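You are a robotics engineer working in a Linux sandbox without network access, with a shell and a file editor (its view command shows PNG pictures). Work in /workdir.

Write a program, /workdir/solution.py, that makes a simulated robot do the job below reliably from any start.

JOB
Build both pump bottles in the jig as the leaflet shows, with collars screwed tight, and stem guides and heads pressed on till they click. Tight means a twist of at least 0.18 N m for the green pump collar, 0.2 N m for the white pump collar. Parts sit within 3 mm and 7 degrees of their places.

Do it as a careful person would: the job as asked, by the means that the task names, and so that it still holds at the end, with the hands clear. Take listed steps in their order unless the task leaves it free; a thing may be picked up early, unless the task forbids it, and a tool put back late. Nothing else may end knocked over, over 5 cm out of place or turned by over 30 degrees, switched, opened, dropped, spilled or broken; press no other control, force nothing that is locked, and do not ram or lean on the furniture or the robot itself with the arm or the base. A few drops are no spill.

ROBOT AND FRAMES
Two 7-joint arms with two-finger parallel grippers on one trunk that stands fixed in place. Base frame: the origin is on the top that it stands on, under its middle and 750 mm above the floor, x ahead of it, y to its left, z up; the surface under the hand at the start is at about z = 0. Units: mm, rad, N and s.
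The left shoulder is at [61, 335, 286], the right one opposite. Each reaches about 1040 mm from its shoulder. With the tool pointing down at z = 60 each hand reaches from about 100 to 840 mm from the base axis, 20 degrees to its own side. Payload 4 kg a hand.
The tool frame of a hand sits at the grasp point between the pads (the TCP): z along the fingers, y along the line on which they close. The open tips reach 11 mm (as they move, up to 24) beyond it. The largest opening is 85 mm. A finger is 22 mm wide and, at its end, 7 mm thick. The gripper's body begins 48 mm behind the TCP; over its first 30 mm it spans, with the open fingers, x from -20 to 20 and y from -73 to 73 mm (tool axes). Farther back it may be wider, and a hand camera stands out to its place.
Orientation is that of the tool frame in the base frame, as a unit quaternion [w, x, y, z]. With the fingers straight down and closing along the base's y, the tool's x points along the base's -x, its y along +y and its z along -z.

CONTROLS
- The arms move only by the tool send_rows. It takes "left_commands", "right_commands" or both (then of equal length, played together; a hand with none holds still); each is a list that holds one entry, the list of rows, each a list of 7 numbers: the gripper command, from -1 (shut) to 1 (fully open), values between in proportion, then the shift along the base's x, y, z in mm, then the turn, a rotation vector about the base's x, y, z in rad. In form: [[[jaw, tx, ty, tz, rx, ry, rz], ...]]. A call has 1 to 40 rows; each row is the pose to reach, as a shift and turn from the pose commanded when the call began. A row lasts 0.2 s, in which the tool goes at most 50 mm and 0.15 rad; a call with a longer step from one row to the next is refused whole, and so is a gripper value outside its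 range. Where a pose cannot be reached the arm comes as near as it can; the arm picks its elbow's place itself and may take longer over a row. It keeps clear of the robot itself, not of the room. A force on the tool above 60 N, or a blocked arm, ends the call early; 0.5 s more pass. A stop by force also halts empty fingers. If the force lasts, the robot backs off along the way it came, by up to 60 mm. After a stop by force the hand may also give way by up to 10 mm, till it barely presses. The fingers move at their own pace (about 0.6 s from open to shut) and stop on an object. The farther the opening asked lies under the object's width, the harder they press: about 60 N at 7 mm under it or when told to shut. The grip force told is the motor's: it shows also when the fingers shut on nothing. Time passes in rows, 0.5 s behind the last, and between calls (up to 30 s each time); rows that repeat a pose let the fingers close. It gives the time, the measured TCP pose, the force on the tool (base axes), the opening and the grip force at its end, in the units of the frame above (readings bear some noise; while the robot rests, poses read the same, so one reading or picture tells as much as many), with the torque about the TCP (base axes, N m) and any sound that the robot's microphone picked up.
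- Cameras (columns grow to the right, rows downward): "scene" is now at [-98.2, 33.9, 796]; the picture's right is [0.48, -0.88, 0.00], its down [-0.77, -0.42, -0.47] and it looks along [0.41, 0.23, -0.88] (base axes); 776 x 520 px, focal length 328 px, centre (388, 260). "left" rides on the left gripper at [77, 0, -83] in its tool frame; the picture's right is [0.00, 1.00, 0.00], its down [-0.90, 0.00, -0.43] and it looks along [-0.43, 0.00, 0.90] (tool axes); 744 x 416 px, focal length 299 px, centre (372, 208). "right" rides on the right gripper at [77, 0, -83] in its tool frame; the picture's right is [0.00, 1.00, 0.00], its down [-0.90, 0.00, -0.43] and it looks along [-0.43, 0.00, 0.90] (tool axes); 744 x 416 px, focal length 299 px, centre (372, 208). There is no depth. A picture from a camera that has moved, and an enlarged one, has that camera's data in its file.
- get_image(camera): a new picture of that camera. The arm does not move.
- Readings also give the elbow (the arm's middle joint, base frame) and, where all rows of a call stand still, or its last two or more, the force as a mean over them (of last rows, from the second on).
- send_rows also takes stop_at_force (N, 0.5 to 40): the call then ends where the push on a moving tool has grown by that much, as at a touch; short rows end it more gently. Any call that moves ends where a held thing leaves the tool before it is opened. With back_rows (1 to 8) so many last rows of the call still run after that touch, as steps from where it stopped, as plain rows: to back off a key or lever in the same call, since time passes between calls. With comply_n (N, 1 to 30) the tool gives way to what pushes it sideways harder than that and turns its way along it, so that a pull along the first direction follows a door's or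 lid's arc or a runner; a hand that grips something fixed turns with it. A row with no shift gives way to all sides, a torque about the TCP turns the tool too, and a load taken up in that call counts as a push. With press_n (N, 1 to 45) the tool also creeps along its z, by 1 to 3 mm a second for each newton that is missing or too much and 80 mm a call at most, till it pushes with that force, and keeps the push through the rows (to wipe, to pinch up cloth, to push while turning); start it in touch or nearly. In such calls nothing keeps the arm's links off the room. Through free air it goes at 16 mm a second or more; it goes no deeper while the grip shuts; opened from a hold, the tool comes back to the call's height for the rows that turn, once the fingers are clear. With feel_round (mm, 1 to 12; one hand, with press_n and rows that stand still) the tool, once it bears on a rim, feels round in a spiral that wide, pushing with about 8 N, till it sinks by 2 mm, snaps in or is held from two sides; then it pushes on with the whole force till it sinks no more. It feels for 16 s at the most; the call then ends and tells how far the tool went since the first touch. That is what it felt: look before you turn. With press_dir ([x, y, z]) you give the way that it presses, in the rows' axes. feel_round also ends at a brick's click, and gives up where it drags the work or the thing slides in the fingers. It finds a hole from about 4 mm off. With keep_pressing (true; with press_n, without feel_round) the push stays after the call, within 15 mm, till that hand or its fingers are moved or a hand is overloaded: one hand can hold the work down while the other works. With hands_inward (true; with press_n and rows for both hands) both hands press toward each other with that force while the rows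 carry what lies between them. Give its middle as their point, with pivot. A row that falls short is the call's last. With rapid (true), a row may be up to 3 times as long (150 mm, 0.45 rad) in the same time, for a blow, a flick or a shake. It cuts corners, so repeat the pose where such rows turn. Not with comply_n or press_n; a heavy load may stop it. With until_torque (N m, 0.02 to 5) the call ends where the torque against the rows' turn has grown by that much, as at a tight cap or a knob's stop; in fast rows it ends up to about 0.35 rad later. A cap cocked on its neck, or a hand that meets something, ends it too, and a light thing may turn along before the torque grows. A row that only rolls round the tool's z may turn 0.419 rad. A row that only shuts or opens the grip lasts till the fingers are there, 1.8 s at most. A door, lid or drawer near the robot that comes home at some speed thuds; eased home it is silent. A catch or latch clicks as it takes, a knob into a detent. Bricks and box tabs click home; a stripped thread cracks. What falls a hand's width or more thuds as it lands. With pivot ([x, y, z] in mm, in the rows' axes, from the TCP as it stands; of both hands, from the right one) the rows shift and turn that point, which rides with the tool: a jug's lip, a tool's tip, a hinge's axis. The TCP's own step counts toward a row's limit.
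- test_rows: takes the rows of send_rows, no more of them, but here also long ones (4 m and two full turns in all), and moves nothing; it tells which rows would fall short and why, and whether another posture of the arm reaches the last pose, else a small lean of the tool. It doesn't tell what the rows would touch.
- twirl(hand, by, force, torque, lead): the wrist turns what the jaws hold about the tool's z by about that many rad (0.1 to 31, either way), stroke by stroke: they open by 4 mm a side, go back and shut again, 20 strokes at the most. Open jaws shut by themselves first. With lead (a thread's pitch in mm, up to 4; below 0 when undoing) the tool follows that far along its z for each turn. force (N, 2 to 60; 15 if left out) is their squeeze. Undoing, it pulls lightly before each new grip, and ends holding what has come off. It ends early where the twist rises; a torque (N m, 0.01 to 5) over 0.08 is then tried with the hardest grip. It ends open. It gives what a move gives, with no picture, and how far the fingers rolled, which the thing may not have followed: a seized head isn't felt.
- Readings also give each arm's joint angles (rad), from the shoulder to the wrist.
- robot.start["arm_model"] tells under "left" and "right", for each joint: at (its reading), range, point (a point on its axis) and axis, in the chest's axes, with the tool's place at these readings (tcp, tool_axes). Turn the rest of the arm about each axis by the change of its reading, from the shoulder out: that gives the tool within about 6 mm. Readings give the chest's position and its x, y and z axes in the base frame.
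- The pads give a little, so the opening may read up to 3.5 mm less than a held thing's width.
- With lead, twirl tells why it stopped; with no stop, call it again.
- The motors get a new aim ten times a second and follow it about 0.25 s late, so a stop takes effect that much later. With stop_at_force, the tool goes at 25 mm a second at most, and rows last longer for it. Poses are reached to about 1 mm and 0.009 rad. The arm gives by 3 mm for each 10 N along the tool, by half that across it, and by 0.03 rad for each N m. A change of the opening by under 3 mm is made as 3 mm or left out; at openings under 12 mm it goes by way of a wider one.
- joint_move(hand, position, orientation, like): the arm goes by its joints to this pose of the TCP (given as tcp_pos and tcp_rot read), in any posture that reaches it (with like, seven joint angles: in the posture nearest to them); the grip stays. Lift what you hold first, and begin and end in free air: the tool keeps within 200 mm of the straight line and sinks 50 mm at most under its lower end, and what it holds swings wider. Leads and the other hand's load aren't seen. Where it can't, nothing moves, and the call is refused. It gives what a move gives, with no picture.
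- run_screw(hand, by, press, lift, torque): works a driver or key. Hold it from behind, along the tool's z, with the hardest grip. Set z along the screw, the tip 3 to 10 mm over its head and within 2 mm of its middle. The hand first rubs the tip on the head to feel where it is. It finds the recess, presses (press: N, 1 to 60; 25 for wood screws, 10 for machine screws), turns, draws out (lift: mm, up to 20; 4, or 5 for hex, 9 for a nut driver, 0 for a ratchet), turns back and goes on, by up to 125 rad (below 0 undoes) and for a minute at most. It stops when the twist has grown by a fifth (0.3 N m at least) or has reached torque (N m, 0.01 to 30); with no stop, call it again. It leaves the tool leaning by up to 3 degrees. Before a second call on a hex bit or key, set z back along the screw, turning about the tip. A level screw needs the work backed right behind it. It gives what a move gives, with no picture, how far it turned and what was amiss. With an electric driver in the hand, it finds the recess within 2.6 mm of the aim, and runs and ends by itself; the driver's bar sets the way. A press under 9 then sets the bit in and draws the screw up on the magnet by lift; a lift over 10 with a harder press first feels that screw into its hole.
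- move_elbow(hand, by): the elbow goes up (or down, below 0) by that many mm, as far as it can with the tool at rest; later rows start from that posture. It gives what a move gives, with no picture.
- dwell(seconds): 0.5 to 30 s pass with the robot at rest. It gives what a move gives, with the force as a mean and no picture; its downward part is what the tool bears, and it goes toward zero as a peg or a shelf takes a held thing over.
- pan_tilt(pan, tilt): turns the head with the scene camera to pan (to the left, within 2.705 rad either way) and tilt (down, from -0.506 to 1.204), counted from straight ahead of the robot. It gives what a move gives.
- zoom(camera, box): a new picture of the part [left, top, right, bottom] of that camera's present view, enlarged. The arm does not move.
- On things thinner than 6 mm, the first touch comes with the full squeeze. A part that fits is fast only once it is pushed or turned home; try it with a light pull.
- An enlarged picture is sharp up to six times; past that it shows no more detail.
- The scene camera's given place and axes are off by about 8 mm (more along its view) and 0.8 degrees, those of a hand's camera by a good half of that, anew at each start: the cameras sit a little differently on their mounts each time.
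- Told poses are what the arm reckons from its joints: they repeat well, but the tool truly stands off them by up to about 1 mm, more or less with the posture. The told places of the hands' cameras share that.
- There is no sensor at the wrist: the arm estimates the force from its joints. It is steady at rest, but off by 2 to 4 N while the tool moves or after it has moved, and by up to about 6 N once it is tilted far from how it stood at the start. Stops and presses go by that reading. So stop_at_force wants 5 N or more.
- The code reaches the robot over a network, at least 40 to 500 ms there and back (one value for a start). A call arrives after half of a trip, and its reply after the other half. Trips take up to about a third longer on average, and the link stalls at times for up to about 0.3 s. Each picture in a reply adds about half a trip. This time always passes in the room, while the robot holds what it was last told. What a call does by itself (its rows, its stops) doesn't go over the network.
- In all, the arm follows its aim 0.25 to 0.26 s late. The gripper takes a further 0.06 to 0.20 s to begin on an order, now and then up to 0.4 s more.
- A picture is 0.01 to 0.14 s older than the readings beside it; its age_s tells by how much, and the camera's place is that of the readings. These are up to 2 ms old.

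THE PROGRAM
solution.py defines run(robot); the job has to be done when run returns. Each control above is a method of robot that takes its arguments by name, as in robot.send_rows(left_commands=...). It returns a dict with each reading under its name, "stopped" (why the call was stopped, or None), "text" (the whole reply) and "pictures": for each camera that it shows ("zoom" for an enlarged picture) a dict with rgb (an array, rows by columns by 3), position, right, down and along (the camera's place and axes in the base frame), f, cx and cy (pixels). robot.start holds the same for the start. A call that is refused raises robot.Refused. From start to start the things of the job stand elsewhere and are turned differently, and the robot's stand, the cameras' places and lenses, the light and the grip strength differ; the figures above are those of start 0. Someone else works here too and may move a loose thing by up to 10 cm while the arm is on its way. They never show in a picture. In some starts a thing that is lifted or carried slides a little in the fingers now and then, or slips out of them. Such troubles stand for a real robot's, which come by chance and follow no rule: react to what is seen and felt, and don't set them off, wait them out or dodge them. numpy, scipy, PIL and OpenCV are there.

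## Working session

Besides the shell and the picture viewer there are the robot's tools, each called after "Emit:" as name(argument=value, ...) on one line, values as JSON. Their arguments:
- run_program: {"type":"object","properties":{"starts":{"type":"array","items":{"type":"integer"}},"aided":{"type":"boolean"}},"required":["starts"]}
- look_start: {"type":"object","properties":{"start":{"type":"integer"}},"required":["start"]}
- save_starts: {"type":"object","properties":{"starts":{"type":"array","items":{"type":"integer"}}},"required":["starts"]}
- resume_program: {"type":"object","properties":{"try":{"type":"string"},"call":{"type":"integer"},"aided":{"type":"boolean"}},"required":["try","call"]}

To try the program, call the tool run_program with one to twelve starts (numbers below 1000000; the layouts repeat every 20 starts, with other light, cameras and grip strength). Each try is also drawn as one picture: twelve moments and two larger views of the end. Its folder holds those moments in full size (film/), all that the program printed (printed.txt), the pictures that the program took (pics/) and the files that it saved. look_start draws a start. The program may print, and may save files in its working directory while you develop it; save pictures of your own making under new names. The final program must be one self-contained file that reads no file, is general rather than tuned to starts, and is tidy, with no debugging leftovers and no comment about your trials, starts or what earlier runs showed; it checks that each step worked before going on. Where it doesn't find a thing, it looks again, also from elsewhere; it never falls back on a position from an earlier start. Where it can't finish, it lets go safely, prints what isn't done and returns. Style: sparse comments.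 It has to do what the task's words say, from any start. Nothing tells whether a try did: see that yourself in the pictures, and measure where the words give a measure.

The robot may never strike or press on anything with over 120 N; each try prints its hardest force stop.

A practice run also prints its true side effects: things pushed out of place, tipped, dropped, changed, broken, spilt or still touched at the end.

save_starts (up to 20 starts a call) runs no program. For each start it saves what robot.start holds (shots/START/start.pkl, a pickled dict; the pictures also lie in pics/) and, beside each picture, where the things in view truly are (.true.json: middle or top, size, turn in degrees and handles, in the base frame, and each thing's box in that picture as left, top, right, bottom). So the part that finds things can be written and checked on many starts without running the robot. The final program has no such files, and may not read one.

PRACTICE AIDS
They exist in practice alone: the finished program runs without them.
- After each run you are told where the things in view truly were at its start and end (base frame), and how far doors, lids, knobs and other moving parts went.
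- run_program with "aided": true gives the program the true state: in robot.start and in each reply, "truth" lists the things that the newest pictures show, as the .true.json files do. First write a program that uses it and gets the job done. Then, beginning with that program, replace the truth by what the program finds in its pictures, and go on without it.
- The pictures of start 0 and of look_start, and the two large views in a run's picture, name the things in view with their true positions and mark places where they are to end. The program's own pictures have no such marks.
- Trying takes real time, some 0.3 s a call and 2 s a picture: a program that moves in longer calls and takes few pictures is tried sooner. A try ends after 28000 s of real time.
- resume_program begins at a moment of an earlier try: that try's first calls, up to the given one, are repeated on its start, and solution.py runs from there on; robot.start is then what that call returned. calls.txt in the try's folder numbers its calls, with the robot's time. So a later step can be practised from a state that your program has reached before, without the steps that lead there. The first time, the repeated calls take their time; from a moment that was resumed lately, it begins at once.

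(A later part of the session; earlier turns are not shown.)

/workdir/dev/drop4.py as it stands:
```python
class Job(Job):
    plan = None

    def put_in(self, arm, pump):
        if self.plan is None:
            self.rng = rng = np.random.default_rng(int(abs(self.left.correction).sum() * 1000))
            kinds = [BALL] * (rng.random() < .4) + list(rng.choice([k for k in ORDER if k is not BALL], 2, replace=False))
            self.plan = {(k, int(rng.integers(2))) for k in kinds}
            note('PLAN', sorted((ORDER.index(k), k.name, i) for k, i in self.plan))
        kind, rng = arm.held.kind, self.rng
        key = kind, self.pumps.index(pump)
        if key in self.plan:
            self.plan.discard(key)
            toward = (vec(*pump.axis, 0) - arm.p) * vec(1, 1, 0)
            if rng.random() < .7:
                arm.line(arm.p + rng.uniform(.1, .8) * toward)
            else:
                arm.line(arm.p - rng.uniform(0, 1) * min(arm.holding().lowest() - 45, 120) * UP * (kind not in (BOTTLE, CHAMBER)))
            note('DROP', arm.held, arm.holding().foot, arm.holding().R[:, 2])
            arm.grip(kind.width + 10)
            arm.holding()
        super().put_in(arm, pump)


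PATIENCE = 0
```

Emit:
run_program(starts=[265,267,270,271,272,273,274,275,276,277,278,279], aided=true)

```text
start 265: the program ran to its end; ended at 1463 s after 594 calls; force stops 0; side effects: none; picture: runs/033_start265/film.png
truly, at the start (base frame, mm): empty blue bottle middle [169.0, 313.0, 65.0], turned 175.0 degrees; pump chamber middle [365.0, 385.0, 78.0], turned 5.0 degrees; pump spring middle [237.0, -114.0, 15.0], turned 134.0 degrees; pump piston middle [221.0, -31.0, 33.0], turned 98.0 degrees; empty brown bottle middle [207.0, 398.0, 67.0], turned 91.0 degrees; pump chamber middle [371.0, 315.0, 78.0], turned 5.0 degrees; pump spring middle [244.0, 20.0, 21.0], turned 53.0 degrees; pump piston middle [257.0, -27.0, 33.0], turned 29.0 degrees; green pump collar middle [397.0, -122.0, 9.0], turned -145.0 degrees; green stem guide middle [357.0, -10.0, 12.0], turned -4.0 degrees; green spout head middle [393.0, -61.0, 23.0], turned -94.0 degrees; white pump collar middle [317.0, -8.0, 15.0], turned -4.0 degrees; white stem guide middle [310.0, -46.0, 12.0], turned -94.0 degrees; white spout head middle [397.0, -1.0, 23.0], turned -94.0 degrees; dust cap middle [655.0, 451.0, 108.0], turned -82.0 degrees; white spray button middle [655.0, 451.0, 109.0], slid to -0.0 (shut 0.0, open 6.0)
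truly, at the end (base frame, mm): empty blue bottle middle [228.0, 197.0, 69.0], turned 170.0 degrees; empty brown bottle middle [228.0, 104.0, 69.0], turned 105.0 degrees; pump chamber middle [228.0, 198.0, 79.0], turned 45.0 degrees; green pump collar middle [228.0, 197.0, 124.0], turned 0.0 degrees; green stem guide middle [228.0, 198.0, 140.0], turned 41.0 degrees; green spout head middle [228.0, 210.0, 170.0], turned -90.0 degrees; white pump collar middle [228.0, 104.0, 124.0], turned 130.0 degrees; white stem guide middle [228.0, 104.0, 140.0], turned -50.0 degrees; white spout head middle [228.0, 116.0, 170.0], turned -90.0 degrees
truly, parts that move: white spray button slides from 0 (shut) to 6 (open) mm: -0 at the start, -0 to -0 on the way, -0 at the end; black spray button slides from 0 (shut) to 6 (open) mm: -0 at the start, -0 to -0 on the way, -0 at the end; pink spray button slides from 0 (shut) to 6 (open) mm: -0 at the start, -0 to -0 on the way, -0 at the end
Both pumps are built.
[595 1463s] cpu 257

start 267: the program ran to its end; ended at 1552 s after 763 calls; force stops 0; side effects: none; picture: runs/033_start267/film.png
truly, at the start (base frame, mm): empty blue bottle middle [199.0, 401.0, 67.0], turned -79.0 degrees; pump chamber middle [374.0, 478.0, 78.0], turned -6.0 degrees; pump spring middle [268.0, 10.0, 21.0], turned 40.0 degrees; pump piston middle [303.0, 28.0, 33.0], turned 111.0 degrees; empty brown bottle middle [245.0, 495.0, 67.0], turned 82.0 degrees; pump chamber middle [367.0, 408.0, 78.0], turned -6.0 degrees; pump spring middle [307.0, -19.0, 7.0], turned -177.0 degrees; pump piston middle [276.0, 118.0, 33.0], turned 178.0 degrees; green pump collar middle [204.0, -25.0, 9.0], turned -62.0 degrees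; green stem guide middle [282.0, 84.0, 12.0], turned 2.0 degrees; green spout head middle [402.0, 37.0, 23.0], turned -90.0 degrees; white pump collar middle [322.0, 85.0, 15.0], turned 0.0 degrees; white stem guide middle [346.0, -7.0, 10.0], turned -92.0 degrees; white spout head middle [242.0, 91.0, 17.0], turned 89.0 degrees; chamber board middle [296.0, 451.0, 64.0], turned -96.0 degrees; green pump head middle [704.0, 450.0, 160.0], slid to -0.0 (shut 0.0, open 11.0)
truly, at the end (base frame, mm): empty blue bottle middle [228.0, 296.0, 69.0], turned -80.0 degrees; pump chamber middle [228.0, 296.0, 79.0], turned 53.0 degrees; empty brown bottle middle [229.0, 202.0, 69.0], turned 5.0 degrees; pump chamber middle [229.0, 202.0, 79.0], turned -40.0 degrees; pump piston middle [228.0, 296.0, 140.0], turned -165.0 degrees; green pump collar middle [228.0, 296.0, 124.0], turned -3.0 degrees; green stem guide middle [228.0, 296.0, 140.0], turned 46.0 degrees; green spout head middle [228.0, 308.0, 170.0], turned -91.0 degrees; white pump collar middle [229.0, 202.0, 124.0], turned 128.0 degrees; white stem guide middle [229.0, 202.0, 140.0], turned -32.0 degrees; white spout head middle [229.0, 214.0, 170.0], turned -90.0 degrees
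truly, parts that move: green pump head slides from 0 (shut) to 11 (open) mm: -0 at the start, -0 to -0 on the way, -0 at the end; black spray button slides from 0 (shut) to 6 (open) mm: -0 at the start, -0 to -0 on the way, -0 at the end; pink spray button slides from 0 (shut) to 6 (open) mm: -0 at the start, -0 to -0 on the way, -0 at the end
Both pumps are built.
[764 1552s] cpu 246

start 270: the program ran to its end; ended at 1098 s after 376 calls; force stops 1, the hardest at 60 N; side effects: none; picture: runs/033_start270/film.png
truly, at the start (base frame, mm): empty blue bottle middle [354.0, 446.0, 67.0], turned 164.0 degrees; pump chamber middle [430.0, 528.0, 78.0], turned 3.0 degrees; valve ball middle [252.0, 135.0, 17.0], turned 0.0 degrees; pump spring middle [261.0, 25.0, 15.0], turned 98.0 degrees; pump piston middle [370.0, 167.0, 33.0], turned -31.0 degrees; empty brown bottle middle [335.0, 525.0, 67.0], turned 3.0 degrees; pump chamber middle [434.0, 458.0, 78.0], turned 3.0 degrees; valve ball middle [252.0, 75.0, 17.0], turned 0.0 degrees; pump spring middle [404.0, 190.0, 7.0], turned 0.0 degrees; pump piston middle [271.0, 184.0, 6.0], turned 109.0 degrees; green pump collar middle [434.0, 27.0, 9.0], turned -86.0 degrees; green stem guide middle [412.0, 135.0, 12.0], turned 0.0 degrees; green spout head middle [452.0, 87.0, 23.0], turned -90.0 degrees; white pump collar middle [322.0, 35.0, 12.0], turned -168.0 degrees; white stem guide middle [379.0, 41.0, 10.0], turned -34.0 degrees; white spout head middle [325.0, 92.0, 17.0], turned -20.0 degrees
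truly, at the end (base frame, mm): empty blue bottle middle [277.0, 347.0, 69.0], turned 150.0 degrees; pump chamber middle [278.0, 252.0, 80.0], turned -12.0 degrees; pump piston middle [277.0, 347.0, 141.0], turned -32.0 degrees; empty brown bottle middle [277.0, 253.0, 69.0], turned -23.0 degrees; pump chamber middle [277.0, 347.0, 80.0], turned -12.0 degrees; pump spring middle [278.0, 252.0, 105.0], turned 24.0 degrees; pump piston middle [-32.0, 187.0, 6.0], turned 76.0 degrees; green pump collar middle [434.0, 27.0, 9.0], turned -86.0 degrees; green stem guide middle [412.0, 135.0, 12.0], turned 0.0 degrees; green spout head middle [452.0, 87.0, 23.0], turned -90.0 degrees; white pump collar middle [322.0, 35.0, 12.0], turned -169.0 degrees; white stem guide middle [380.0, 41.0, 10.0], turned -35.0 degrees; white spout head middle [325.0, 92.0, 17.0], turned -20.0 degrees
Not done on the brown bottle: piston, collar, guide, head, tightening the collar.
[377 1098s] cpu 311

start 271: the program ran to its end; ended at 969 s after 320 calls; force stops 0; side effects: none; picture: runs/033_start271/film.png
truly, at the start (base frame, mm): empty blue bottle middle [243.0, 440.0, 67.0], turned 150.0 degrees; pump chamber middle [408.0, 491.0, 78.0], turned 3.0 degrees; valve ball middle [252.0, 85.0, 17.0], turned 0.0 degrees; pump spring middle [286.0, -12.0, 15.0], turned 102.0 degrees; pump piston middle [388.0, 0.0, 33.0], turned 147.0 degrees; empty brown bottle middle [340.0, 497.0, 67.0], turned 131.0 degrees; pump chamber middle [411.0, 421.0, 78.0], turned 3.0 degrees; valve ball middle [252.0, 25.0, 17.0], turned 0.0 degrees; pump spring middle [405.0, 139.0, 7.0], turned -1.0 degrees; pump piston middle [447.0, -25.0, 27.0], turned 7.0 degrees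; green pump collar middle [302.0, 44.0, 15.0], turned -76.0 degrees; green stem guide middle [347.0, -6.0, 11.0], turned -168.0 degrees; green spout head middle [452.0, 37.0, 23.0], turned -90.0 degrees; white pump collar middle [294.0, 129.0, 13.0], turned -9.0 degrees; white stem guide middle [354.0, 127.0, 10.0], turned -87.0 degrees; white spout head middle [452.0, 97.0, 23.0], turned -90.0 degrees
truly, at the end (base frame, mm): empty blue bottle middle [278.0, 298.0, 69.0], turned 136.0 degrees; pump chamber middle [338.0, 391.0, 15.0], turned 175.0 degrees; pump spring middle [286.0, -12.0, 15.0], turned 102.0 degrees; pump piston middle [388.0, 0.0, 33.0], turned 147.0 degrees; empty brown bottle middle [278.0, 203.0, 69.0], turned 116.0 degrees; pump chamber middle [278.0, 297.0, 80.0], turned -13.0 degrees; valve ball middle [252.0, 25.0, 17.0], turned 0.0 degrees; pump spring middle [405.0, 139.0, 7.0], turned -1.0 degrees; pump piston middle [447.0, -25.0, 27.0], turned 7.0 degrees; green pump collar middle [302.0, 44.0, 15.0], turned -76.0 degrees; green stem guide middle [347.0, -6.0, 11.0], turned -168.0 degrees; green spout head middle [452.0, 37.0, 23.0], turned -90.0 degrees; white pump collar middle [418.0, 250.0, 9.0], turned -14.0 degrees; white stem guide middle [359.0, -90.0, 6.0], turned 140.0 degrees; white spout head middle [452.0, 97.0, 23.0], turned -90.0 degrees
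Not done on the brown bottle: chamber, ball, spring, piston, collar, guide, head, tightening the collar.
[321 968s] cpu 373

start 272: the program ran to its end; ended at 1573 s after 712 calls; force stops 1, the hardest at 60 N; side effects: none; picture: runs/033_start272/film.png
truly, at the start (base frame, mm): empty blue bottle middle [235.0, 394.0, 67.0], turned -26.0 degrees; pump chamber middle [310.0, 471.0, 78.0], turned -5.0 degrees; pump spring middle [249.0, 63.0, 21.0], turned -125.0 degrees; pump piston middle [307.0, 16.0, 33.0], turned -52.0 degrees; empty brown bottle middle [244.0, 492.0, 67.0], turned -51.0 degrees; pump chamber middle [304.0, 401.0, 78.0], turned -5.0 degrees; pump spring middle [268.0, 138.0, 7.0], turned -8.0 degrees; pump piston middle [136.0, 128.0, 27.0], turned -18.0 degrees; green pump collar middle [245.0, -22.0, 9.0], turned 48.0 degrees; green stem guide middle [156.0, -25.0, 6.0], turned -116.0 degrees; green spout head middle [204.0, 47.0, 17.0], turned -71.0 degrees; white pump collar middle [309.0, 62.0, 15.0], turned -170.0 degrees; white stem guide middle [319.0, -28.0, 6.0], turned 25.0 degrees; white spout head middle [323.0, 124.0, 17.0], turned -62.0 degrees; pump leaflet middle [539.0, 121.0, 133.0], turned -76.0 degrees; dust cap middle [295.0, -248.0, 112.0], turned 40.0 degrees
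truly, at the end (base frame, mm): 
truly, parts that move: black spray button slides from 0 (shut) to 6 (open) mm: -0 at the start, -0 to -0 on the way, -0 at the end; green pump head slides from 0 (shut) to 11 (open) mm: -0 at the start, -0 to -0 on the way, -0 at the end; green pump swivel turns from 0 (shut) to 90 (open) degrees: 0 at the start, 0 to 0 on the way, 0 at the end
Not done on the brown bottle: guide, head.
[713 1573s] cpu 304

start 273: the program ran to its end; ended at 1339 s after 613 calls; force stops 0; side effects: none; picture: runs/033_start273/film.png
truly, at the start (base frame, mm): empty blue bottle middle [310.0, 413.0, 67.0], turned -108.0 degrees; pump chamber middle [395.0, 495.0, 78.0], turned 2.0 degrees; valve ball middle [252.0, 85.0, 17.0], turned 0.0 degrees; pump spring middle [316.0, 61.0, 21.0], turned 133.0 degrees; pump piston middle [247.0, 145.0, 22.0], turned 63.0 degrees; empty brown bottle middle [227.0, 495.0, 67.0], turned -98.0 degrees; pump chamber middle [397.0, 425.0, 78.0], turned 2.0 degrees; valve ball middle [252.0, 25.0, 17.0], turned 0.0 degrees; pump spring middle [362.0, 121.0, 21.0], turned 17.0 degrees; pump piston middle [283.0, -12.0, 27.0], turned -108.0 degrees; green pump collar middle [335.0, -18.0, 9.0], turned -26.0 degrees; green stem guide middle [404.0, -22.0, 6.0], turned -162.0 degrees; green spout head middle [452.0, 37.0, 23.0], turned -90.0 degrees; white pump collar middle [368.0, 32.0, 15.0], turned 168.0 degrees; white stem guide middle [412.0, 25.0, 12.0], turned 0.0 degrees; white spout head middle [452.0, 97.0, 23.0], turned -90.0 degrees
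truly, at the end (base frame, mm): empty blue bottle middle [278.0, 298.0, 69.0], turned -92.0 degrees; pump chamber middle [277.0, 203.0, 79.0], turned -14.0 degrees; empty brown bottle middle [277.0, 203.0, 69.0], turned -126.0 degrees; pump chamber middle [279.0, 297.0, 79.0], turned -15.0 degrees; green pump collar middle [278.0, 298.0, 124.0], turned 88.0 degrees; green stem guide middle [279.0, 297.0, 140.0], turned -178.0 degrees; green spout head middle [279.0, 310.0, 170.0], turned -90.0 degrees; white pump collar middle [277.0, 203.0, 124.0], turned -39.0 degrees; white stem guide middle [277.0, 203.0, 140.0], turned -4.0 degrees; white spout head middle [277.0, 215.0, 170.0], turned -90.0 degrees
Both pumps are built.
[614 1338s] cpu 242

start 274: the program ran to its end; ended at 1451 s after 680 calls; force stops 0; side effects: none; picture: runs/033_start274/film.png
truly, at the start (base frame, mm): empty blue bottle middle [415.0, 339.0, 61.0], turned 87.0 degrees; pump chamber middle [423.0, 485.0, 78.0], turned 0.0 degrees; valve ball middle [252.0, 85.0, 17.0], turned 0.0 degrees; pump spring middle [279.0, 4.0, 21.0], turned -102.0 degrees; pump piston middle [248.0, 52.0, 33.0], turned -66.0 degrees; empty brown bottle middle [323.0, 468.0, 67.0], turned 16.0 degrees; pump chamber middle [423.0, 415.0, 78.0], turned 0.0 degrees; valve ball middle [252.0, 25.0, 17.0], turned 0.0 degrees; pump spring middle [292.0, 85.0, 21.0], turned 0.0 degrees; pump piston middle [316.0, 144.0, 21.0], turned -143.0 degrees; green pump collar middle [323.0, 49.0, 15.0], turned -80.0 degrees; green stem guide middle [412.0, 85.0, 12.0], turned 0.0 degrees; green spout head middle [452.0, 37.0, 23.0], turned -90.0 degrees; white pump collar middle [363.0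, 105.0, 15.0], turned -59.0 degrees; white stem guide middle [411.0, 128.0, 10.0], turned -86.0 degrees; white spout head middle [394.0, -20.0, 11.0], turned 94.0 degrees
truly, at the end (base frame, mm): empty blue bottle middle [277.0, 297.0, 69.0], turned 85.0 degrees; pump chamber middle [278.0, 202.0, 79.0], turned -13.0 degrees; empty brown bottle middle [278.0, 203.0, 69.0], turned 1.0 degrees; pump chamber middle [278.0, 297.0, 79.0], turned -29.0 degrees; pump spring middle [278.0, 204.0, 104.0], turned 3.0 degrees; pump piston middle [278.0, 202.0, 140.0], turned -72.0 degrees; green pump collar middle [277.0, 297.0, 124.0], turned 30.0 degrees; green stem guide middle [278.0, 297.0, 140.0], turned -15.0 degrees; green spout head middle [278.0, 309.0, 170.0], turned -90.0 degrees; white pump collar middle [278.0, 203.0, 124.0], turned 115.0 degrees; white stem guide middle [278.0, 202.0, 140.0], turned -117.0 degrees; white spout head middle [278.0, 214.0, 170.0], turned -90.0 degrees
Both pumps are built.
[681 1450s] cpu 304

start 275: the program ran to its end; ended at 1467 s after 677 calls; force stops 0; side effects: none; picture: runs/033_start275/film.png
truly, at the start (base frame, mm): empty blue bottle middle [232.0, 415.0, 67.0], turned 94.0 degrees; pump chamber middle [356.0, 480.0, 78.0], turned -9.0 degrees; valve ball middle [252.0, 85.0, 17.0], turned 0.0 degrees; pump spring middle [236.0, 112.0, 21.0], turned 115.0 degrees; pump piston middle [302.0, -27.0, 27.0], turned 10.0 degrees; empty brown bottle middle [251.0, 510.0, 67.0], turned 78.0 degrees; pump chamber middle [345.0, 410.0, 78.0], turned -9.0 degrees; valve ball middle [252.0, 25.0, 17.0], turned 0.0 degrees; pump spring middle [322.0, 7.0, 21.0], turned -160.0 degrees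; pump piston middle [375.0, 16.0, 33.0], turned 161.0 degrees; green pump collar middle [447.0, -22.0, 9.0], turned 155.0 degrees; green stem guide middle [412.0, 85.0, 12.0], turned 0.0 degrees; green spout head middle [452.0, 37.0, 23.0], turned -90.0 degrees; white pump collar middle [230.0, -19.0, 9.0], turned 53.0 degrees; white stem guide middle [420.0, 128.0, 10.0], turned -116.0 degrees; white spout head middle [332.0, 114.0, 17.0], turned -112.0 degrees
truly, at the end (base frame, mm): empty blue bottle middle [278.0, 298.0, 69.0], turned 63.0 degrees; pump chamber middle [279.0, 204.0, 79.0], turned -25.0 degrees; valve ball middle [279.0, 204.0, 89.0], turned 64.0 degrees; empty brown bottle middle [279.0, 204.0, 69.0], turned 32.0 degrees; pump chamber middle [278.0, 298.0, 79.0], turned -27.0 degrees; valve ball middle [278.0, 298.0, 89.0], turned -9.0 degrees; pump spring middle [279.0, 203.0, 104.0], turned -136.0 degrees; pump piston middle [277.0, 298.0, 140.0], turned -178.0 degrees; green pump collar middle [278.0, 298.0, 124.0], turned -74.0 degrees; green stem guide middle [278.0, 298.0, 140.0], turned -16.0 degrees; green spout head middle [278.0, 311.0, 170.0], turned -89.0 degrees; white pump collar middle [279.0, 204.0, 124.0], turned 117.0 degrees; white stem guide middle [279.0, 204.0, 140.0], turned -83.0 degrees; white spout head middle [279.0, 216.0, 170.0], turned -90.0 degrees
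Both pumps are built.
[678 1467s] cpu 246

start 276: the program ran to its end; ended at 1504 s after 698 calls; force stops 0; side effects: none; picture: runs/033_start276/film.png
truly, at the start (base frame, mm): empty blue bottle middle [235.0, 436.0, 64.0], turned 132.0 degrees; pump chamber middle [443.0, 481.0, 78.0], turned -5.0 degrees; valve ball middle [252.0, 85.0, 17.0], turned 0.0 degrees; pump spring middle [323.0, -9.0, 15.0], turned -167.0 degrees; pump piston middle [325.0, 55.0, 33.0], turned 71.0 degrees; empty brown bottle middle [377.0, 489.0, 67.0], turned 68.0 degrees; pump chamber middle [436.0, 412.0, 78.0], turned -5.0 degrees; valve ball middle [252.0, 25.0, 17.0], turned 0.0 degrees; pump spring middle [359.0, -15.0, 15.0], turned 4.0 degrees; pump piston middle [445.0, 101.0, 33.0], turned -169.0 degrees; green pump collar middle [405.0, 52.0, 15.0], turned -96.0 degrees; green stem guide middle [379.0, 128.0, 10.0], turned 88.0 degrees; green spout head middle [452.0, 37.0, 23.0], turned -90.0 degrees; white pump collar middle [308.0, 100.0, 15.0], turned 71.0 degrees; white stem guide middle [272.0, -27.0, 6.0], turned 170.0 degrees; white spout head middle [410.0, -32.0, 11.0], turned 116.0 degrees
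truly, at the end (base frame, mm): empty blue bottle middle [279.0, 297.0, 69.0], turned 118.0 degrees; pump chamber middle [279.0, 202.0, 79.0], turned -85.0 degrees; empty brown bottle middle [279.0, 202.0, 69.0], turned -54.0 degrees; pump chamber middle [280.0, 296.0, 79.0], turned -32.0 degrees; pump piston middle [280.0, 296.0, 140.0], turned -121.0 degrees; green pump collar middle [279.0, 297.0, 124.0], turned 86.0 degrees; green stem guide middle [280.0, 296.0, 140.0], turned 54.0 degrees; green spout head middle [280.0, 309.0, 170.0], turned -90.0 degrees; white pump collar middle [279.0, 202.0, 124.0], turned -159.0 degrees; white stem guide middle [279.0, 202.0, 140.0], turned 155.0 degrees; white spout head middle [279.0, 214.0, 170.0], turned -90.0 degrees
Both pumps are built.
[699 1503s] cpu 239

start 277: the program ran to its end; ended at 1550 s after 641 calls; force stops 0; side effects: none; picture: runs/033_start277/film.png
truly, at the start (base frame, mm): empty blue bottle middle [280.0, 423.0, 67.0], turned -5.0 degrees; pump chamber middle [430.0, 483.0, 78.0], turned -5.0 degrees; valve ball middle [252.0, 85.0, 17.0], turned 0.0 degrees; pump spring middle [290.0, -25.0, 15.0], turned -103.0 degrees; pump piston middle [338.0, 54.0, 33.0], turned -86.0 degrees; empty brown bottle middle [335.0, 492.0, 67.0], turned -5.0 degrees; pump chamber middle [424.0, 413.0, 78.0], turned -5.0 degrees; valve ball middle [252.0, 25.0, 17.0], turned 0.0 degrees; pump spring middle [245.0, 53.0, 21.0], turned 25.0 degrees; pump piston middle [301.0, 37.0, 33.0], turned -54.0 degrees; green pump collar middle [337.0, -25.0, 9.0], turned 174.0 degrees; green stem guide middle [373.0, 57.0, 12.0], turned 169.0 degrees; green spout head middle [452.0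, 37.0, 23.0], turned -90.0 degrees; white pump collar middle [334.0, 126.0, 14.0], turned -2.0 degrees; white stem guide middle [391.0, 117.0, 12.0], turned -69.0 degrees; white spout head middle [452.0, 97.0, 23.0], turned -90.0 degrees
truly, at the end (base frame, mm): empty blue bottle middle [277.0, 297.0, 69.0], turned 175.0 degrees; pump chamber middle [278.0, 203.0, 79.0], turned -18.0 degrees; pump spring middle [278.0, 204.0, 104.0], turned -86.0 degrees; pump piston middle [277.0, 297.0, 140.0], turned -94.0 degrees; empty brown bottle middle [278.0, 203.0, 69.0], turned -25.0 degrees; pump chamber middle [278.0, 297.0, 79.0], turned -31.0 degrees; pump piston middle [278.0, 203.0, 140.0], turned -40.0 degrees; green pump collar middle [277.0, 297.0, 124.0], turned -73.0 degrees; green stem guide middle [278.0, 297.0, 140.0], turned 169.0 degrees; green spout head middle [277.0, 310.0, 170.0], turned -90.0 degrees; white pump collar middle [278.0, 203.0, 124.0], turned 121.0 degrees; white stem guide middle [278.0, 203.0, 140.0], turned -70.0 degrees; white spout head middle [278.0, 215.0, 170.0], turned -90.0 degrees
Both pumps are built.
[642 1550s] cpu 229

start 278: the program ran to its end; ended at 1470 s after 654 calls; force stops 0; side effects: none; picture: runs/033_start278/film.png
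truly, at the start (base frame, mm): empty blue bottle middle [346.0, 406.0, 67.0], turned 176.0 degrees; pump chamber middle [412.0, 475.0, 78.0], turned -7.0 degrees; valve ball middle [245.0, 92.0, 17.0], turned 4.0 degrees; pump spring middle [298.0, 99.0, 21.0], turned -86.0 degrees; pump piston middle [403.0, -23.0, 27.0], turned -126.0 degrees; empty brown bottle middle [305.0, 515.0, 67.0], turned -150.0 degrees; pump chamber middle [404.0, 406.0, 78.0], turned -7.0 degrees; valve ball middle [249.0, 32.0, 17.0], turned 4.0 degrees; pump spring middle [452.0, -27.0, 15.0], turned -158.0 degrees; pump piston middle [302.0, 62.0, 33.0], turned -40.0 degrees; green pump collar middle [345.0, 54.0, 15.0], turned -10.0 degrees; green stem guide middle [289.0, 2.0, 10.0], turned 28.0 degrees; green spout head middle [448.0, 58.0, 23.0], turned -86.0 degrees; white pump collar middle [337.0, 123.0, 15.0], turned -41.0 degrees; white stem guide middle [392.0, 98.0, 12.0], turned 69.0 degrees; white spout head middle [444.0, 118.0, 23.0], turned -86.0 degrees
truly, at the end (base frame, mm): empty blue bottle middle [278.0, 298.0, 69.0], turned 148.0 degrees; pump chamber middle [277.0, 203.0, 79.0], turned -8.0 degrees; valve ball middle [277.0, 203.0, 89.0], turned 6.0 degrees; pump spring middle [276.0, 203.0, 104.0], turned -54.0 degrees; pump piston middle [277.0, 203.0, 140.0], turned -32.0 degrees; empty brown bottle middle [277.0, 203.0, 69.0], turned 165.0 degrees; pump chamber middle [278.0, 298.0, 79.0], turned -32.0 degrees; pump spring middle [277.0, 298.0, 104.0], turned -158.0 degrees; pump piston middle [279.0, 298.0, 140.0], turned -3.0 degrees; green pump collar middle [278.0, 298.0, 124.0], turned 136.0 degrees; green stem guide middle [278.0, 298.0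, 140.0], turned -11.0 degrees; green spout head middle [279.0, 310.0, 170.0], turned -90.0 degrees; white pump collar middle [277.0, 203.0, 124.0], turned 77.0 degrees; white stem guide middle [277.0, 203.0, 140.0], turned 66.0 degrees; white spout head middle [277.0, 215.0, 170.0], turned -90.0 degrees
Both pumps are built.
[655 1470s] cpu 235

start 279: the program ran to its end; ended at 1591 s after 726 calls; force stops 0; side effects: none; picture: runs/033_start279/film.png
truly, at the start (base frame, mm): empty blue bottle middle [238.0, 424.0, 67.0], turned -7.0 degrees; pump chamber middle [390.0, 478.0, 78.0], turned -7.0 degrees; valve ball middle [252.0, 85.0, 17.0], turned 0.0 degrees; pump spring middle [325.0, -14.0, 15.0], turned 59.0 degrees; pump piston middle [337.0, 127.0, 27.0], turned 39.0 degrees; empty brown bottle middle [234.0, 508.0, 67.0], turned -25.0 degrees; pump chamber middle [382.0, 408.0, 78.0], turned -7.0 degrees; valve ball middle [252.0, 25.0, 17.0], turned 0.0 degrees; pump spring middle [279.0, 69.0, 21.0], turned -128.0 degrees; pump piston middle [322.0, 58.0, 33.0], turned 148.0 degrees; green pump collar middle [372.0, 25.0, 15.0], turned 0.0 degrees; green stem guide middle [412.0, 85.0, 12.0], turned 0.0 degrees; green spout head middle [452.0, 37.0, 23.0], turned -90.0 degrees; white pump collar middle [372.0, 85.0, 15.0], turned 0.0 degrees; white stem guide middle [448.0, -23.0, 6.0], turned 114.0 degrees; white spout head middle [452.0, 97.0, 23.0], turned -90.0 degrees
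truly, at the end (base frame, mm): empty blue bottle middle [278.0, 298.0, 69.0], turned -40.0 degrees; pump chamber middle [277.0, 203.0, 79.0], turned -29.0 degrees; pump piston middle [277.0, 203.0, 140.0], turned 54.0 degrees; empty brown bottle middle [277.0, 203.0, 69.0], turned -74.0 degrees; pump chamber middle [278.0, 298.0, 79.0], turned -25.0 degrees; green pump collar middle [278.0, 298.0, 124.0], turned -168.0 degrees; green stem guide middle [278.0, 298.0, 140.0], turned 75.0 degrees; green spout head middle [278.0, 310.0, 171.0], turned -90.0 degrees; white pump collar middle [277.0, 203.0, 124.0], turned 145.0 degrees; white stem guide middle [277.0, 203.0, 140.0], turned 158.0 degrees; white spout head middle [187.0, -14.0, 11.0], turned 91.0 degrees
Not done on the brown bottle: head.
[727 1591s] cpu 335
```

```bash
cd /workdir; for s in 265 267 270 271 272 273 274 275 276 277 278 279; do echo == $s; grep -hE "PLAN|DROP|let drop|Stopped" runs/033_start$s/out.txt | cut -c1-150; grep -B1 -h TROUBLE runs/033_start$s/out.txt | grep -v "TROUBLE\|^--" | cut -c1-110 | uniq -c; done
```

```text
== 265
[50 213s] PLAN [(3, 'spring', 0), (4, 'piston', 0)]
[180 492s] DROP spring [ 236.52 -114.08  120.01] [-0.  0.  1.]
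[245 681s] DROP piston [242.65  81.7  160.61] [-0. -0.  1.]
      1 the spring is not between the fingers
      1 the piston is not between the fingers
== 267
[50 183s] PLAN [(4, 'piston', 1), (7, 'head', 0)]
[246 571s] DROP piston [271.89  97.26 185.31] [ 0. -0.  1.]
[672 1336s] DROP green head [400.85  24.11  94.12] [ 0. -0.  1.]
      1 the piston is not between the fingers
      1 the white collar is not where it was
      1 the green head is not between the fingers
== 270
[64 283s] PLAN [(4, 'piston', 1), (6, 'guide', 1)]
[293 774s] DROP piston [214.33 234.47 195.31] [ 0.64 -0.76 -0.12]
Stopped: the piston cannot be found.
      2 the piston is not between the fingers
== 271
[84 238s] PLAN [(1, 'chamber', 1), (2, 'ball', 1), (4, 'piston', 0)]
[149 345s] DROP chamber [334.25 329.82 160.79] [ 0. -0.  1.]
Stopped: the chamber cannot be found.
      1 the chamber is not between the fingers
      1 the chamber is not where it was
      4 the chamber cannot be gripped
== 272
[50 184s] PLAN [(4, 'piston', 0), (6, 'guide', 0)]
[248 565s] DROP piston [136.48 127.72  69.21] [-0.  0.  1.]
[618 1307s] DROP green guide [168.08 179.64 185.31] [-0. -0.  1.]
Stopped: the green guide cannot be found.
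      1 the piston is not between the fingers
      2 the right arm finds no free way
      1 the piston is not between the fingers
      1 the green guide is not between the fingers
== 273
[48 186s] PLAN [(0, 'bottle', 0), (4, 'piston', 0)]
[49 188s] DROP blue bottle [298.83 374.51 159.02] [ 0.   -0.01  1.  ]
[239 582s] DROP piston [284.03 -11.8   63.2 ] [-0.  0.  1.]
      1 the blue bottle is not between the fingers
      1 the piston is not between the fingers
== 274
[49 172s] PLAN [(5, 'collar', 0), (7, 'head', 1)]
[261 568s] DROP green collar [305.   152.74 185.61] [0. 0. 1.]
[610 1217s] DROP white head [337.1   95.05 198.91] [ 0. -0.  1.]
      1 the green collar is not between the fingers
      1 the white head is not between the fingers
== 275
[49 180s] PLAN [(2, 'ball', 1), (5, 'collar', 1), (7, 'head', 0)]
[157 374s] DROP ball [259.72 116.08 160.2 ] [-0. -0.  1.]
[383 834s] DROP white collar [229.91 -19.26  98.92] [-0. -0.  1.]
[603 1310s] DROP green head [404.75 103.61 186.21] [-0. -0.  1.]
      1 the ball is not between the fingers
      1 the white collar is not between the fingers
      1 the green guide is not between the fingers
      1 the green head is not between the fingers
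== 276
[66 220s] PLAN [(4, 'piston', 0), (6, 'guide', 0)]
[236 571s] DROP piston [392.28 163.07 160.9 ] [-0.  0.  1.]
[574 1257s] DROP green guide [357.8  252.31 185.52] [ 0. -0.  1.]
      1 the piston is not between the fingers
      1 the green guide is not between the fingers
== 277
[66 232s] PLAN [(0, 'bottle', 0), (7, 'head', 0)]
[67 233s] DROP blue bottle [277.41 407.15 158.76] [0.01 0.   1.  ]
[564 1358s] DROP green head [451.5   25.32 136.21] [ 0. -0.  1.]
      1 the blue bottle is not between the fingers
      1 the green head is not between the fingers
== 278
[49 183s] PLAN [(4, 'piston', 1), (6, 'guide', 0)]
[238 586s] DROP piston [329.14 110.75 185.2 ] [-0. -0.  1.]
[525 1184s] DROP green guide [289.19  83.94 186.34] [0. 0. 1.]
      1 the piston is not between the fingers
      1 the green guide is not between the fingers
      1 the green guide stands on its other end
== 279
[48 169s] PLAN [(2, 'ball', 0), (5, 'collar', 0), (7, 'head', 1)]
[134 318s] DROP ball [264.84 169.04 161.2 ] [-0. -0.  1.]
[281 598s] DROP green collar [370.91  24.74 131.31] [ 0. -0.  1.]
[608 1238s] DROP white head [317.9  174.39 199.82] [-0. -0.  1.]
Stopped: the white head will not go into the brown pump.
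      1 the ball is not between the fingers
      1 the green collar is not between the fingers
      1 the white head is not where it was
      1 the white head is not between the fingers
      3 the fingers met something on their way to the white head
      2 the white head is not between the fingers
```

```bash
cd /workdir; grep -n -A14 "take piston" runs/033_start270/out.txt | cut -c1-210 | sed -n 1,60p; grep -n "TEXT.*stopped" runs/033_start27[02]/out.txt | cut -c1-300
```

```text
83:[241 661s] take piston right cost 0.7 slant 0.25 21.0 [369.55 167.2    6.01] [-0.01  0.31 -0.   -0.    0.   -0.  ] 0.93
84-[244 668s]    gap 7.9 46.8 [-2.48 -0.34 30.31]
85-[248 674s]    in hand False [ 0.   -0.5  -0.03] 0.85 [-0.09 -0.12  0.04 -0.   -0.01 -0.  ]
86-[248 674s]    sight [0.3 0.6 0. ] 0.88 [276.62 346.69] [102]
87-[251 684s]    felt [0. 0.] [0.05 0.47] 113.5 [ 0.1 -2.   5.6]
88-[259 693s]    check piston [-0.45  0.37 -0.95 -0.01  0.01  0.  ] 0.81 fill 0.98
89:[265 705s] take piston right cost 5.2 slant 1.57 21.0 [206.72 183.67   9.71] [ 0.26  0.41  0.    0.    0.   -0.  ] 1.0
90-[268 712s]    TEXT send_rows ['stopped in row 2 (right hand): the force on the tool passed its limit at 60 N (the readings are from after the stop); the commanded pose is now the measured one']
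91-[268 712s]    gap 0.0 33.0 [14.7   0.19 25.06]
92-the piston is not between the fingers
93-[268 712s] TROUBLE 
94-[281 735s] found piston [176.14 185.37   9.71] [ 0.64 -0.76 -0.12] 0.91
95:[287 761s] take piston right cost 4.7 slant 1.32 21.0 [176.51 185.22   9.71] [ 0.38 -0.15 -0.   -0.   -0.    0.  ] 0.99
96-[290 768s]    gap 7.6 47.0 [-2.89 -0.04 23.77]
97-[293 774s] DROP piston [214.33 234.47 195.31] [ 0.64 -0.76 -0.12]
98-[294 775s]    TEXT send_rows ['heard: thud']
99-the piston is not between the fingers
100-[294 775s] TROUBLE 
101-Stopped: the piston cannot be found.
102-Not done on the blue bottle: collar, guide, head, tightening the collar.
103-Not done on the brown bottle: piston, collar, guide, head, tightening the collar.
104-[377 1098s] cpu 311
runs/033_start270/out.txt:90:[268 712s]    TEXT send_rows ['stopped in row 2 (right hand): the force on the tool passed its limit at 60 N (the readings are from after the stop); the commanded pose is now the measured one']
runs/033_start272/out.txt:108:[315 717s]    TEXT send_rows ['stopped in row 1 (right hand): the force on the tool passed its limit at 60 N (the readings are from after the stop); the commanded pose is now the measured one']
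```

```bash
cd /workdir; grep -n -A42 "DROP piston" runs/033_start272/out.txt | cut -c1-200; grep -n -A30 "DROP green guide" runs/033_start272/out.txt | cut -c1-200; python3 -m tmp.tr "green stem guide" 033_start272 | tail -5
```

```text
89:[248 565s] DROP piston [136.48 127.72  69.21] [-0.  0.  1.]
90-the piston is not between the fingers
91-[249 566s] TROUBLE 
92-[260 582s] found piston [126.58 152.65   9.72] [-0.71  0.69 -0.12] 0.94
93-[267 620s] take piston left cost 3.3 slant 0.25 21.0 [307.26  16.26   6.  ] [ 0.53  0.32 -0.   -0.    0.    0.  ] 0.93
94-[270 626s]    gap 8.0 32.6 [-2.36 -0.11 30.36]
95-[274 632s]    in hand False [ 0.5 -1.5  0. ] 0.8 [-0.04  0.08 -0.05  0.    0.    0.  ]
96-[274 632s]    sight [ 0.  -0.1  0. ] 0.84 [178.19 297.23] [102]
97-[277 641s]    felt [0. 0.] [ 0.51 -0.44] 113.2 [0.8 0.3 3.2]
98-[282 645s]    check piston [-0.16  0.85  0.75 -0.01  0.    0.  ] 0.77 fill 0.96
99-[289 660s] take piston right cost 13.5 slant 1.57 12.2 [126.68 152.54   9.71] [-0.05 -0.27 -0.   -0.    0.    0.01] 0.99
100-[292 666s]    gap 7.2 32.8 [-4.13 -0.38 23.15]
101-the right arm finds no free way
102-[294 670s] TROUBLE 
103-the right arm finds no free way
104-[296 674s] TROUBLE 
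105-[301 682s]    in hand False [0.   0.5  0.03] 0.97 [ 0.03  0.02  0.19 -0.    0.    0.  ]
106-[304 690s]    set down piston [331.56 227.03   8.01] [331.21 226.53   7.8 ] [-0.5   0.87  0.  ]
107-[312 712s] take piston right cost 5.9 slant 1.57 21.0 [325.44 220.52   7.57] [-5.28 -6.07  1.06  0.04  0.02 -0.04] 0.49
108-[315 717s]    TEXT send_rows ['stopped in row 1 (right hand): the force on the tool passed its limit at 60 N (the readings are from after the stop); the commanded pose is now the measured one']
109-[315 717s]    gap 3.5 0.0 [15.08  1.31 23.48]
110-the piston is not between the fingers
111-[315 717s] TROUBLE 
112-[327 748s] found piston [347.64 240.49   9.71] [-0.71  0.69 -0.12] 0.94
113-[334 782s] take piston right cost 6.4 slant 2.06 28.6 [347.81 241.15   9.72] [ 0.18  0.67  0.   -0.   -0.   -0.  ] 0.98
114-[337 788s]    gap 15.2 32.9 [-12.14   0.42  29.48]
115-[339 791s] hand over piston right 1.0 [332.16 -27.78 347.41] [ 0.04  0.94 -0.35] [-0.33 -0.85 -0.41] [-5.08 -1.36 56.66]
116-[345 807s]    gap 8.0 32.6 [-2.25 -0.12 29.81]
117-[345 807s]    forces [ 0.5  1.8 -0.7] [-0.3  0.  -2.4] 15.2
118-[350 819s]    in hand False [0. 1. 0.] 0.85 [ 0.25 -0.13  0.16 -0.    0.   -0.  ]
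119-[350 819s]    sight [-0.4  0.5  0. ] 0.85 [177.89 202.35] [102]
120-[353 828s]    felt [0. 0.] [-0.21 -0.37] 113.6 [1.1 0.4 1.7]
121-[358 832s]    check piston [ 0.67 -0.08 -1.53 -0.    0.01  0.  ] 0.82 fill 0.85
122-[365 851s] take green collar right cost 3.3 slant 0.20 42.1 [244.85 -21.99   0.01] [ 0.25 -0.21  0.    0.    0.    0.  ] 1.0
123-[368 857s]    gap 29.1 32.8 [-0.57 -0.01 21.64]
124-[373 871s]    in hand False [0. 0. 0.] 0.97 [ 0.   -0.   -0.11  0.   -0.01  0.  ]
125-[373 871s]    sight [ 0.  -0.2  0. ] 0.82 [178.19 297.03] [111]
126-[376 879s]    felt [0. 0.] [0.31 0.48] 121.2 [-0.2 -0.6  5.8]
127-[383 885s]    check green collar [0.09 0.9  0.31 0.02 0.01 0.  ] 0.95 fill 0.94
128-[383 885s] screw plan 5.8 left [0.3  0.82 0.5 ] [ 0.42  0.6   0.54  2.3  -0.44  1.45  0.16] [ 0.22 -0.32  0.92] [ 1.22  0.68  0.    1.29  0.39  0.96 -1.13] 0.59
129-[388 910s]    hold 56.0 25.1 [-0.9 -1.3 -0.3]
130-[392 916s]    sight [0.6 0.1 0. ] 0.95 [178.79 297.13] [136]
131-[396 923s]    stroke 0.59 0.59 [-4.   -1.22  0.16] 29.1 18.7 [ 0.  -0.6  5.7] False
177:[618 1307s] DROP green guide [168.08 179.64 185.31] [-0. -0.  1.]
178-[619 1308s]    TEXT send_rows ['heard: thud']
179-the green guide is not between the fingers
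180-[619 1308s] TROUBLE 
181-[687 1510s] refused it found no way there; nothing moved
182-[689 1512s] refused it found no way there; nothing moved
183-[690 1512s] refused it found no way there; nothing moved
184-[691 1512s] refused it found no way there; nothing moved
185-[693 1514s] refused it found no way there; nothing moved
186-[694 1514s] refused it found no way there; nothing moved
187-[696 1516s] refused it found no way there; nothing moved
188-Stopped: the green guide cannot be found.
189-Not done on the blue bottle: guide, head.
190-Not done on the brown bottle: guide, head.
191-[713 1573s] cpu 304
033_start272
   green stem guide [156. -25.   6.] 0 -116 calls 0 - 614 n 615
   green stem guide [156. -25.  31.] 0 -116 calls 615 - 615 n 1
   green stem guide [63. 19.  8.] 169 124 calls 618 - 618 n 1
```

```bash
cd /workdir; grep -A60 "DROP white head" runs/033_start279/out.txt | cut -c1-190; python3 -m tmp.tr "white spout head" 033_start279 | tail -12; grep -A30 "DROP chamber" runs/033_start271/out.txt | cut -c1-190;  python3 -m tmp.tr "pump chamber" 033_start271 | tail -6; cat tmp/v1.py
```

```text
[608 1238s] DROP white head [317.9  174.39 199.82] [-0. -0.  1.]
[609 1239s]    TEXT send_rows ['heard: thud']
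the white head is not between the fingers
[609 1239s] TROUBLE 
[620 1255s] found white head [263.06  89.96  15.31] [ 0.88 -0.45  0.16] 0.8
[620 1255s] shove white head 7.28674263009385 left [[ 0.   -1.    0.  ]
 [-0.72 -0.   -0.7 ]]
[636 1337s] found white head [272.08   8.46  15.3 ] [ 0.97 -0.16  0.16] 0.78
[642 1376s] take white head right cost 7.3 slant 1.57 23.8 [272.5    8.31  15.3 ] [ 0.41 -0.18  0.    0.    0.   -0.  ] 0.79
the fingers met something on their way to the white head
[644 1380s] TROUBLE 
[655 1402s] take white head left cost 8.5 slant 1.57 23.8 [272.75   8.93  15.3 ] [ 0.24  0.57 -0.    0.   -0.   -0.  ] 0.77
the fingers met something on their way to the white head
[657 1406s] TROUBLE 
[667 1422s] take white head right cost 8.6 slant 1.57 23.8 [272.61   8.45  15.3 ] [-0.14 -0.48  0.    0.    0.    0.  ] 0.78
the fingers met something on their way to the white head
[669 1427s] TROUBLE 
[679 1443s] take white head left cost 10.3 slant 1.57 23.8 [272.67   9.03  15.3 ] [ 0.07  0.61 -0.    0.   -0.    0.  ] 0.77
[682 1449s]    gap 0.0 23.1 [-15.17   1.07  23.99]
the white head is not between the fingers
[682 1449s] TROUBLE 
[696 1476s] found white head [277.56   4.19  10.89] [ 0.78 -0.19  0.6 ] 0.63
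[696 1476s] shove white head 3.1603376152395315 left [[-1.   -0.    0.  ]
 [-0.    0.39 -0.92]]
[712 1548s] found white head [191.44   4.59  10.08] [ 0.78 -0.22  0.58] 0.75
[718 1575s] take white head right cost 13.9 slant 0.25 28.2 [191.88   3.99  10.27] [ 0.47 -0.36  0.23  0.01 -0.01  0.04] 0.5
[721 1580s]    gap 0.0 26.1 [-2.58 -0.11 28.41]
the white head is not between the fingers
[721 1580s] TROUBLE 
Stopped: the white head will not go into the brown pump.
Not done on the blue bottle: nothing.
Not done on the brown bottle: head.
[727 1591s] cpu 335
   white spout head [452.  97.  23.] 0 -90 calls 0 - 536 n 537
   white spout head [459.  93.  23.] 0 -90 calls 537 - 559 n 23
   white spout head [457.  93.  23.] 0 -90 calls 560 - 604 n 45
   white spout head [457.  93.  48.] 0 -91 calls 605 - 605 n 1
   white spout head [269.  74.  14.] 80 65 calls 608 - 623 n 16
   white spout head [284.  -8.  14.] 80 86 calls 624 - 624 n 1
   white spout head [283.  -5.  13.] 80 83 calls 625 - 680 n 56
   white spout head [289.  -7.  11.] 57 95 calls 681 - 699 n 19
   white spout head [196.  -9.  11.] 57 92 calls 700 - 700 n 1
   white spout head [202.  -9.  11.] 57 92 calls 701 - 718 n 18
   white spout head [191. -11.  10.] 58 92 calls 719 - 719 n 1
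   white spout head [187. -14.  11.] 59 91 calls 720 - 726 n 7
[149 345s] DROP chamber [334.25 329.82 160.79] [ 0. -0.  1.]
[150 346s]    TEXT send_rows ['heard: thud']
the chamber is not between the fingers
[150 346s] TROUBLE 
[160 363s] found chamber [350.68 518.87  13.53] [-0.09 -1.    0.04] 0.52
[167 395s] take chamber right cost 6.9 slant 1.08 32.6 [353.33 519.08  13.53] [ 1.35  0.34  0.   -0.   -0.   -0.02] 0.27
the chamber is not where it was
[167 395s] TROUBLE 
[179 418s] found chamber [331.93 328.88  13.22] [0.11 0.99 0.04] 0.77
the chamber cannot be gripped
[179 418s] TROUBLE 
[190 457s] found chamber [331.95 328.94  13.17] [0.11 0.99 0.04] 0.65
the chamber cannot be gripped
[190 457s] TROUBLE 
[201 495s] found chamber [331.88 329.    13.13] [0.11 0.99 0.04] 0.49
the chamber cannot be gripped
[201 495s] TROUBLE 
[238 638s] found chamber [329.81 314.27  13.33] [0.11 0.99 0.04] 0.58
the chamber cannot be gripped
[238 638s] TROUBLE 
Stopped: the chamber cannot be found.
Not done on the blue bottle: ball, spring, piston, collar, guide, head, tightening the collar.
Not done on the brown bottle: chamber, ball, spring, piston, collar, guide, head, tightening the collar.
[321 968s] cpu 373
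   pump chamber [411. 421. 103.] 0 3 calls 124 - 124 n 1
   pump chamber [278. 298. 134.] 0 -13 calls 129 - 129 n 1
   pump chamber [279. 298.  79.] 0 -13 calls 130 - 320 n 191
   pump chamber [408. 491. 103.] 0 3 calls 146 - 146 n 1
   pump chamber [339. 339.  63.] 9 -11 calls 149 - 149 n 1
   pump chamber [338. 391.  15.] 87 175 calls 150 - 320 n 171
from tmp.rp import *
ims=[]
for a in sys.argv[1:]:
    run,i=a.split(':'); r=Replay(run); i=max(z for z in r.zooms() if z<=int(i)); v=r.view(i); im=v.rgb.copy()
    cv2.putText(im,'%s %d'%(run[-3:],i),(5,22),0,.7,(255,0,0),2); ims.append(im)
montage(ims,2 if len(ims)<5 else 3,640 if len(ims)<5 else 500)
```

```bash
cd /workdir; python3 -m tmp.v1 033_start279:640 033_start279:642 033_start279:655 033_start279:718 033_start271:178 033_start271:176
```

```text
(no output)
```

View /workdir/tmp/a.png

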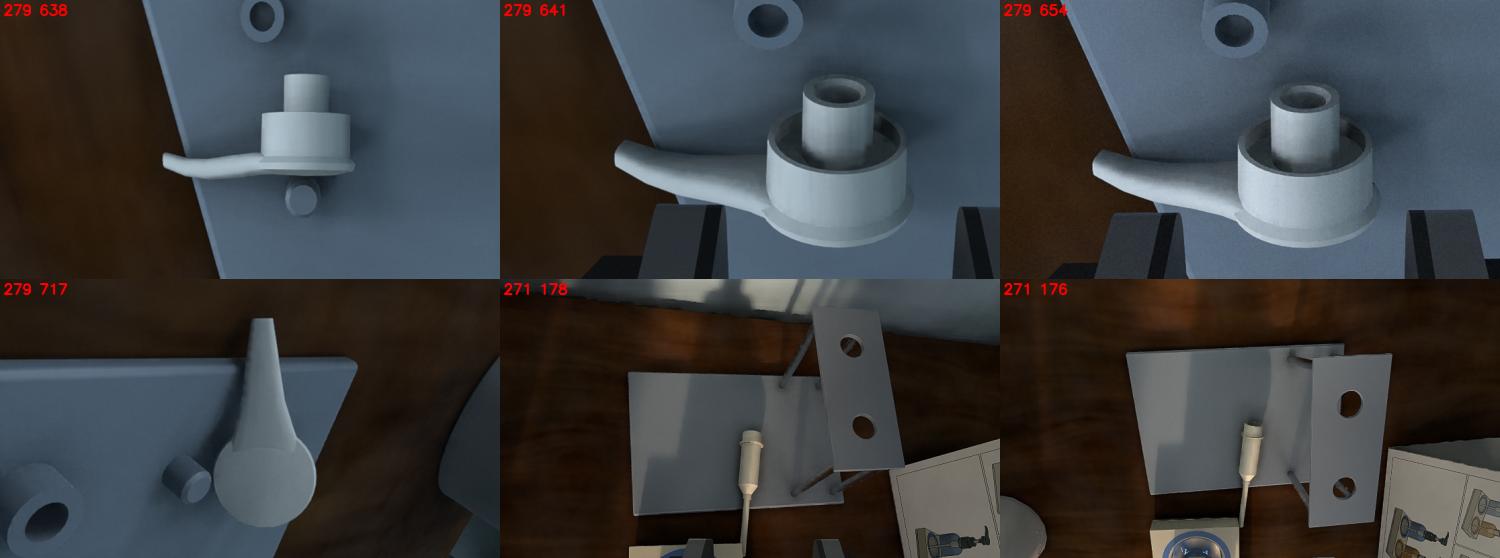

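```bash
cd /workdir; grep -h "\] board" runs/03[0-3]_*/out.txt | awk '{gsub(/[\[\]]/,""); printf "%d %d %d %d\n",$4/20,$5/20,$6/4,$7/4}' | awk '{print $1*20,$2*20,$3*4,$4*4}' | sort | uniq -c | sort -k3,3n | awk '$3>250 || $1>2' | head -40; grep -n "heel" src/*.py | cut -c1-170
```

```text
      4 280 -20 244 120
      5 280 -20 244 124
      3 20 0 100 52
      6 300 40 244 124
      9 340 40 244 124
      3 240 60 240 124
      3 340 60 244 120
      4 240 60 240 120
      4 320 60 244 128
      8 240 60 244 120
     10 240 60 244 124
     10 340 60 244 128
     11 340 60 240 124
     30 340 60 244 124
      1 -140 280 440 88
      1 -140 280 440 92
      1 -60 280 356 52
      1 -60 300 340 48
      1 -60 300 356 52
      1 240 300 108 80
      1 40 300 116 116
      1 40 300 120 116
      1 40 320 100 92
      1 40 320 100 96
      1 40 320 108 96
      1 60 320 100 88
      1 60 320 84 76
      1 60 320 88 76
      1 60 320 96 68
      2 60 320 92 64
      2 80 320 92 44
      3 80 320 92 48
      6 40 320 96 92
      7 40 320 108 92
      1 180 400 100 84
      1 180 400 112 80
      1 260 400 88 80
      1 300 400 136 84
      1 320 400 140 84
      1 360 400 156 88
src/c_parts.py:30:    heel: Hold = None   # from the foot, for turning it over
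src/c_parts.py:47:              heel=Hold(58, (55, 70), 119, ANY), mouth=12, poses=(SIDE,))
src/c_parts.py:51:               heel=Hold(19.6, (28, 20), 54, ANY), mouth=8.2, poses=(vec(1, 0, .04),))
src/c_parts.py:57:              heel=Hold(15.6, (32, 36), 48, ANY), mouth=2, poses=(vec(1, 0, -.12),))
src/c_parts.py:60:              heel=Hold(29.1, (10.5,), 18.5, ANY), mouth=10.3, cavity=13, poses=(SIDE, -UP))
src/c_parts.py:62:             heel=Hold(23.6, (6,), 12, ANY), mouth=4.4, cavity=10, poses=(SIDE, -UP))
src/c_parts.py:65:            heel=Hold(10.8, (15,), 22, ANY), cavity=3.1, poses=(vec(-.26, .95, .16), vec(-.26, -.95, .16), -UP))
src/e_arm.py:95:        self.grip(hold.width - 8.5 if hold is BOTTLE.heel else 0)
src/f_plan.py:36:    slants, by_heel = sorted({sign * slant for slant in slants for sign in (-1, 1)}), hold is part.kind.heel
src/f_plan.py:39:    axes = (part.flipped() if by_heel else part).R
src/f_plan.py:52:    if by_heel:
src/h_job.py:54:        """Plans that take a fallen part by its heel, so that the other hand can have its top."""
src/h_job.py:55:        heel, solids = part.kind.heel, self.solids(None, [part])
src/h_job.py:56:        for arm in self.arms if heel and lean(part.R[:, 2]) > 1.1 else []:
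src/h_job.py:57:            for plan in plans(arm, part, heel, heel.slants, held_out(self.other(arm)), self.ceiling(), solids, solids):
src/h_job.py:107:        """Passes a part that is held by its heel to the other hand; returns that arm."""
src/h_job.py:125:            empty, hold = (giver, kind.heel) if taker.holds() else (taker, kind.hold)
src/h_job.py:459:        self.put_in(self.hand_over(arm, pump) if arm.hold is kind.heel else arm, pump)
src/h_job.py:505:        holder.grip(BOTTLE.heel.width - 8.5)
```

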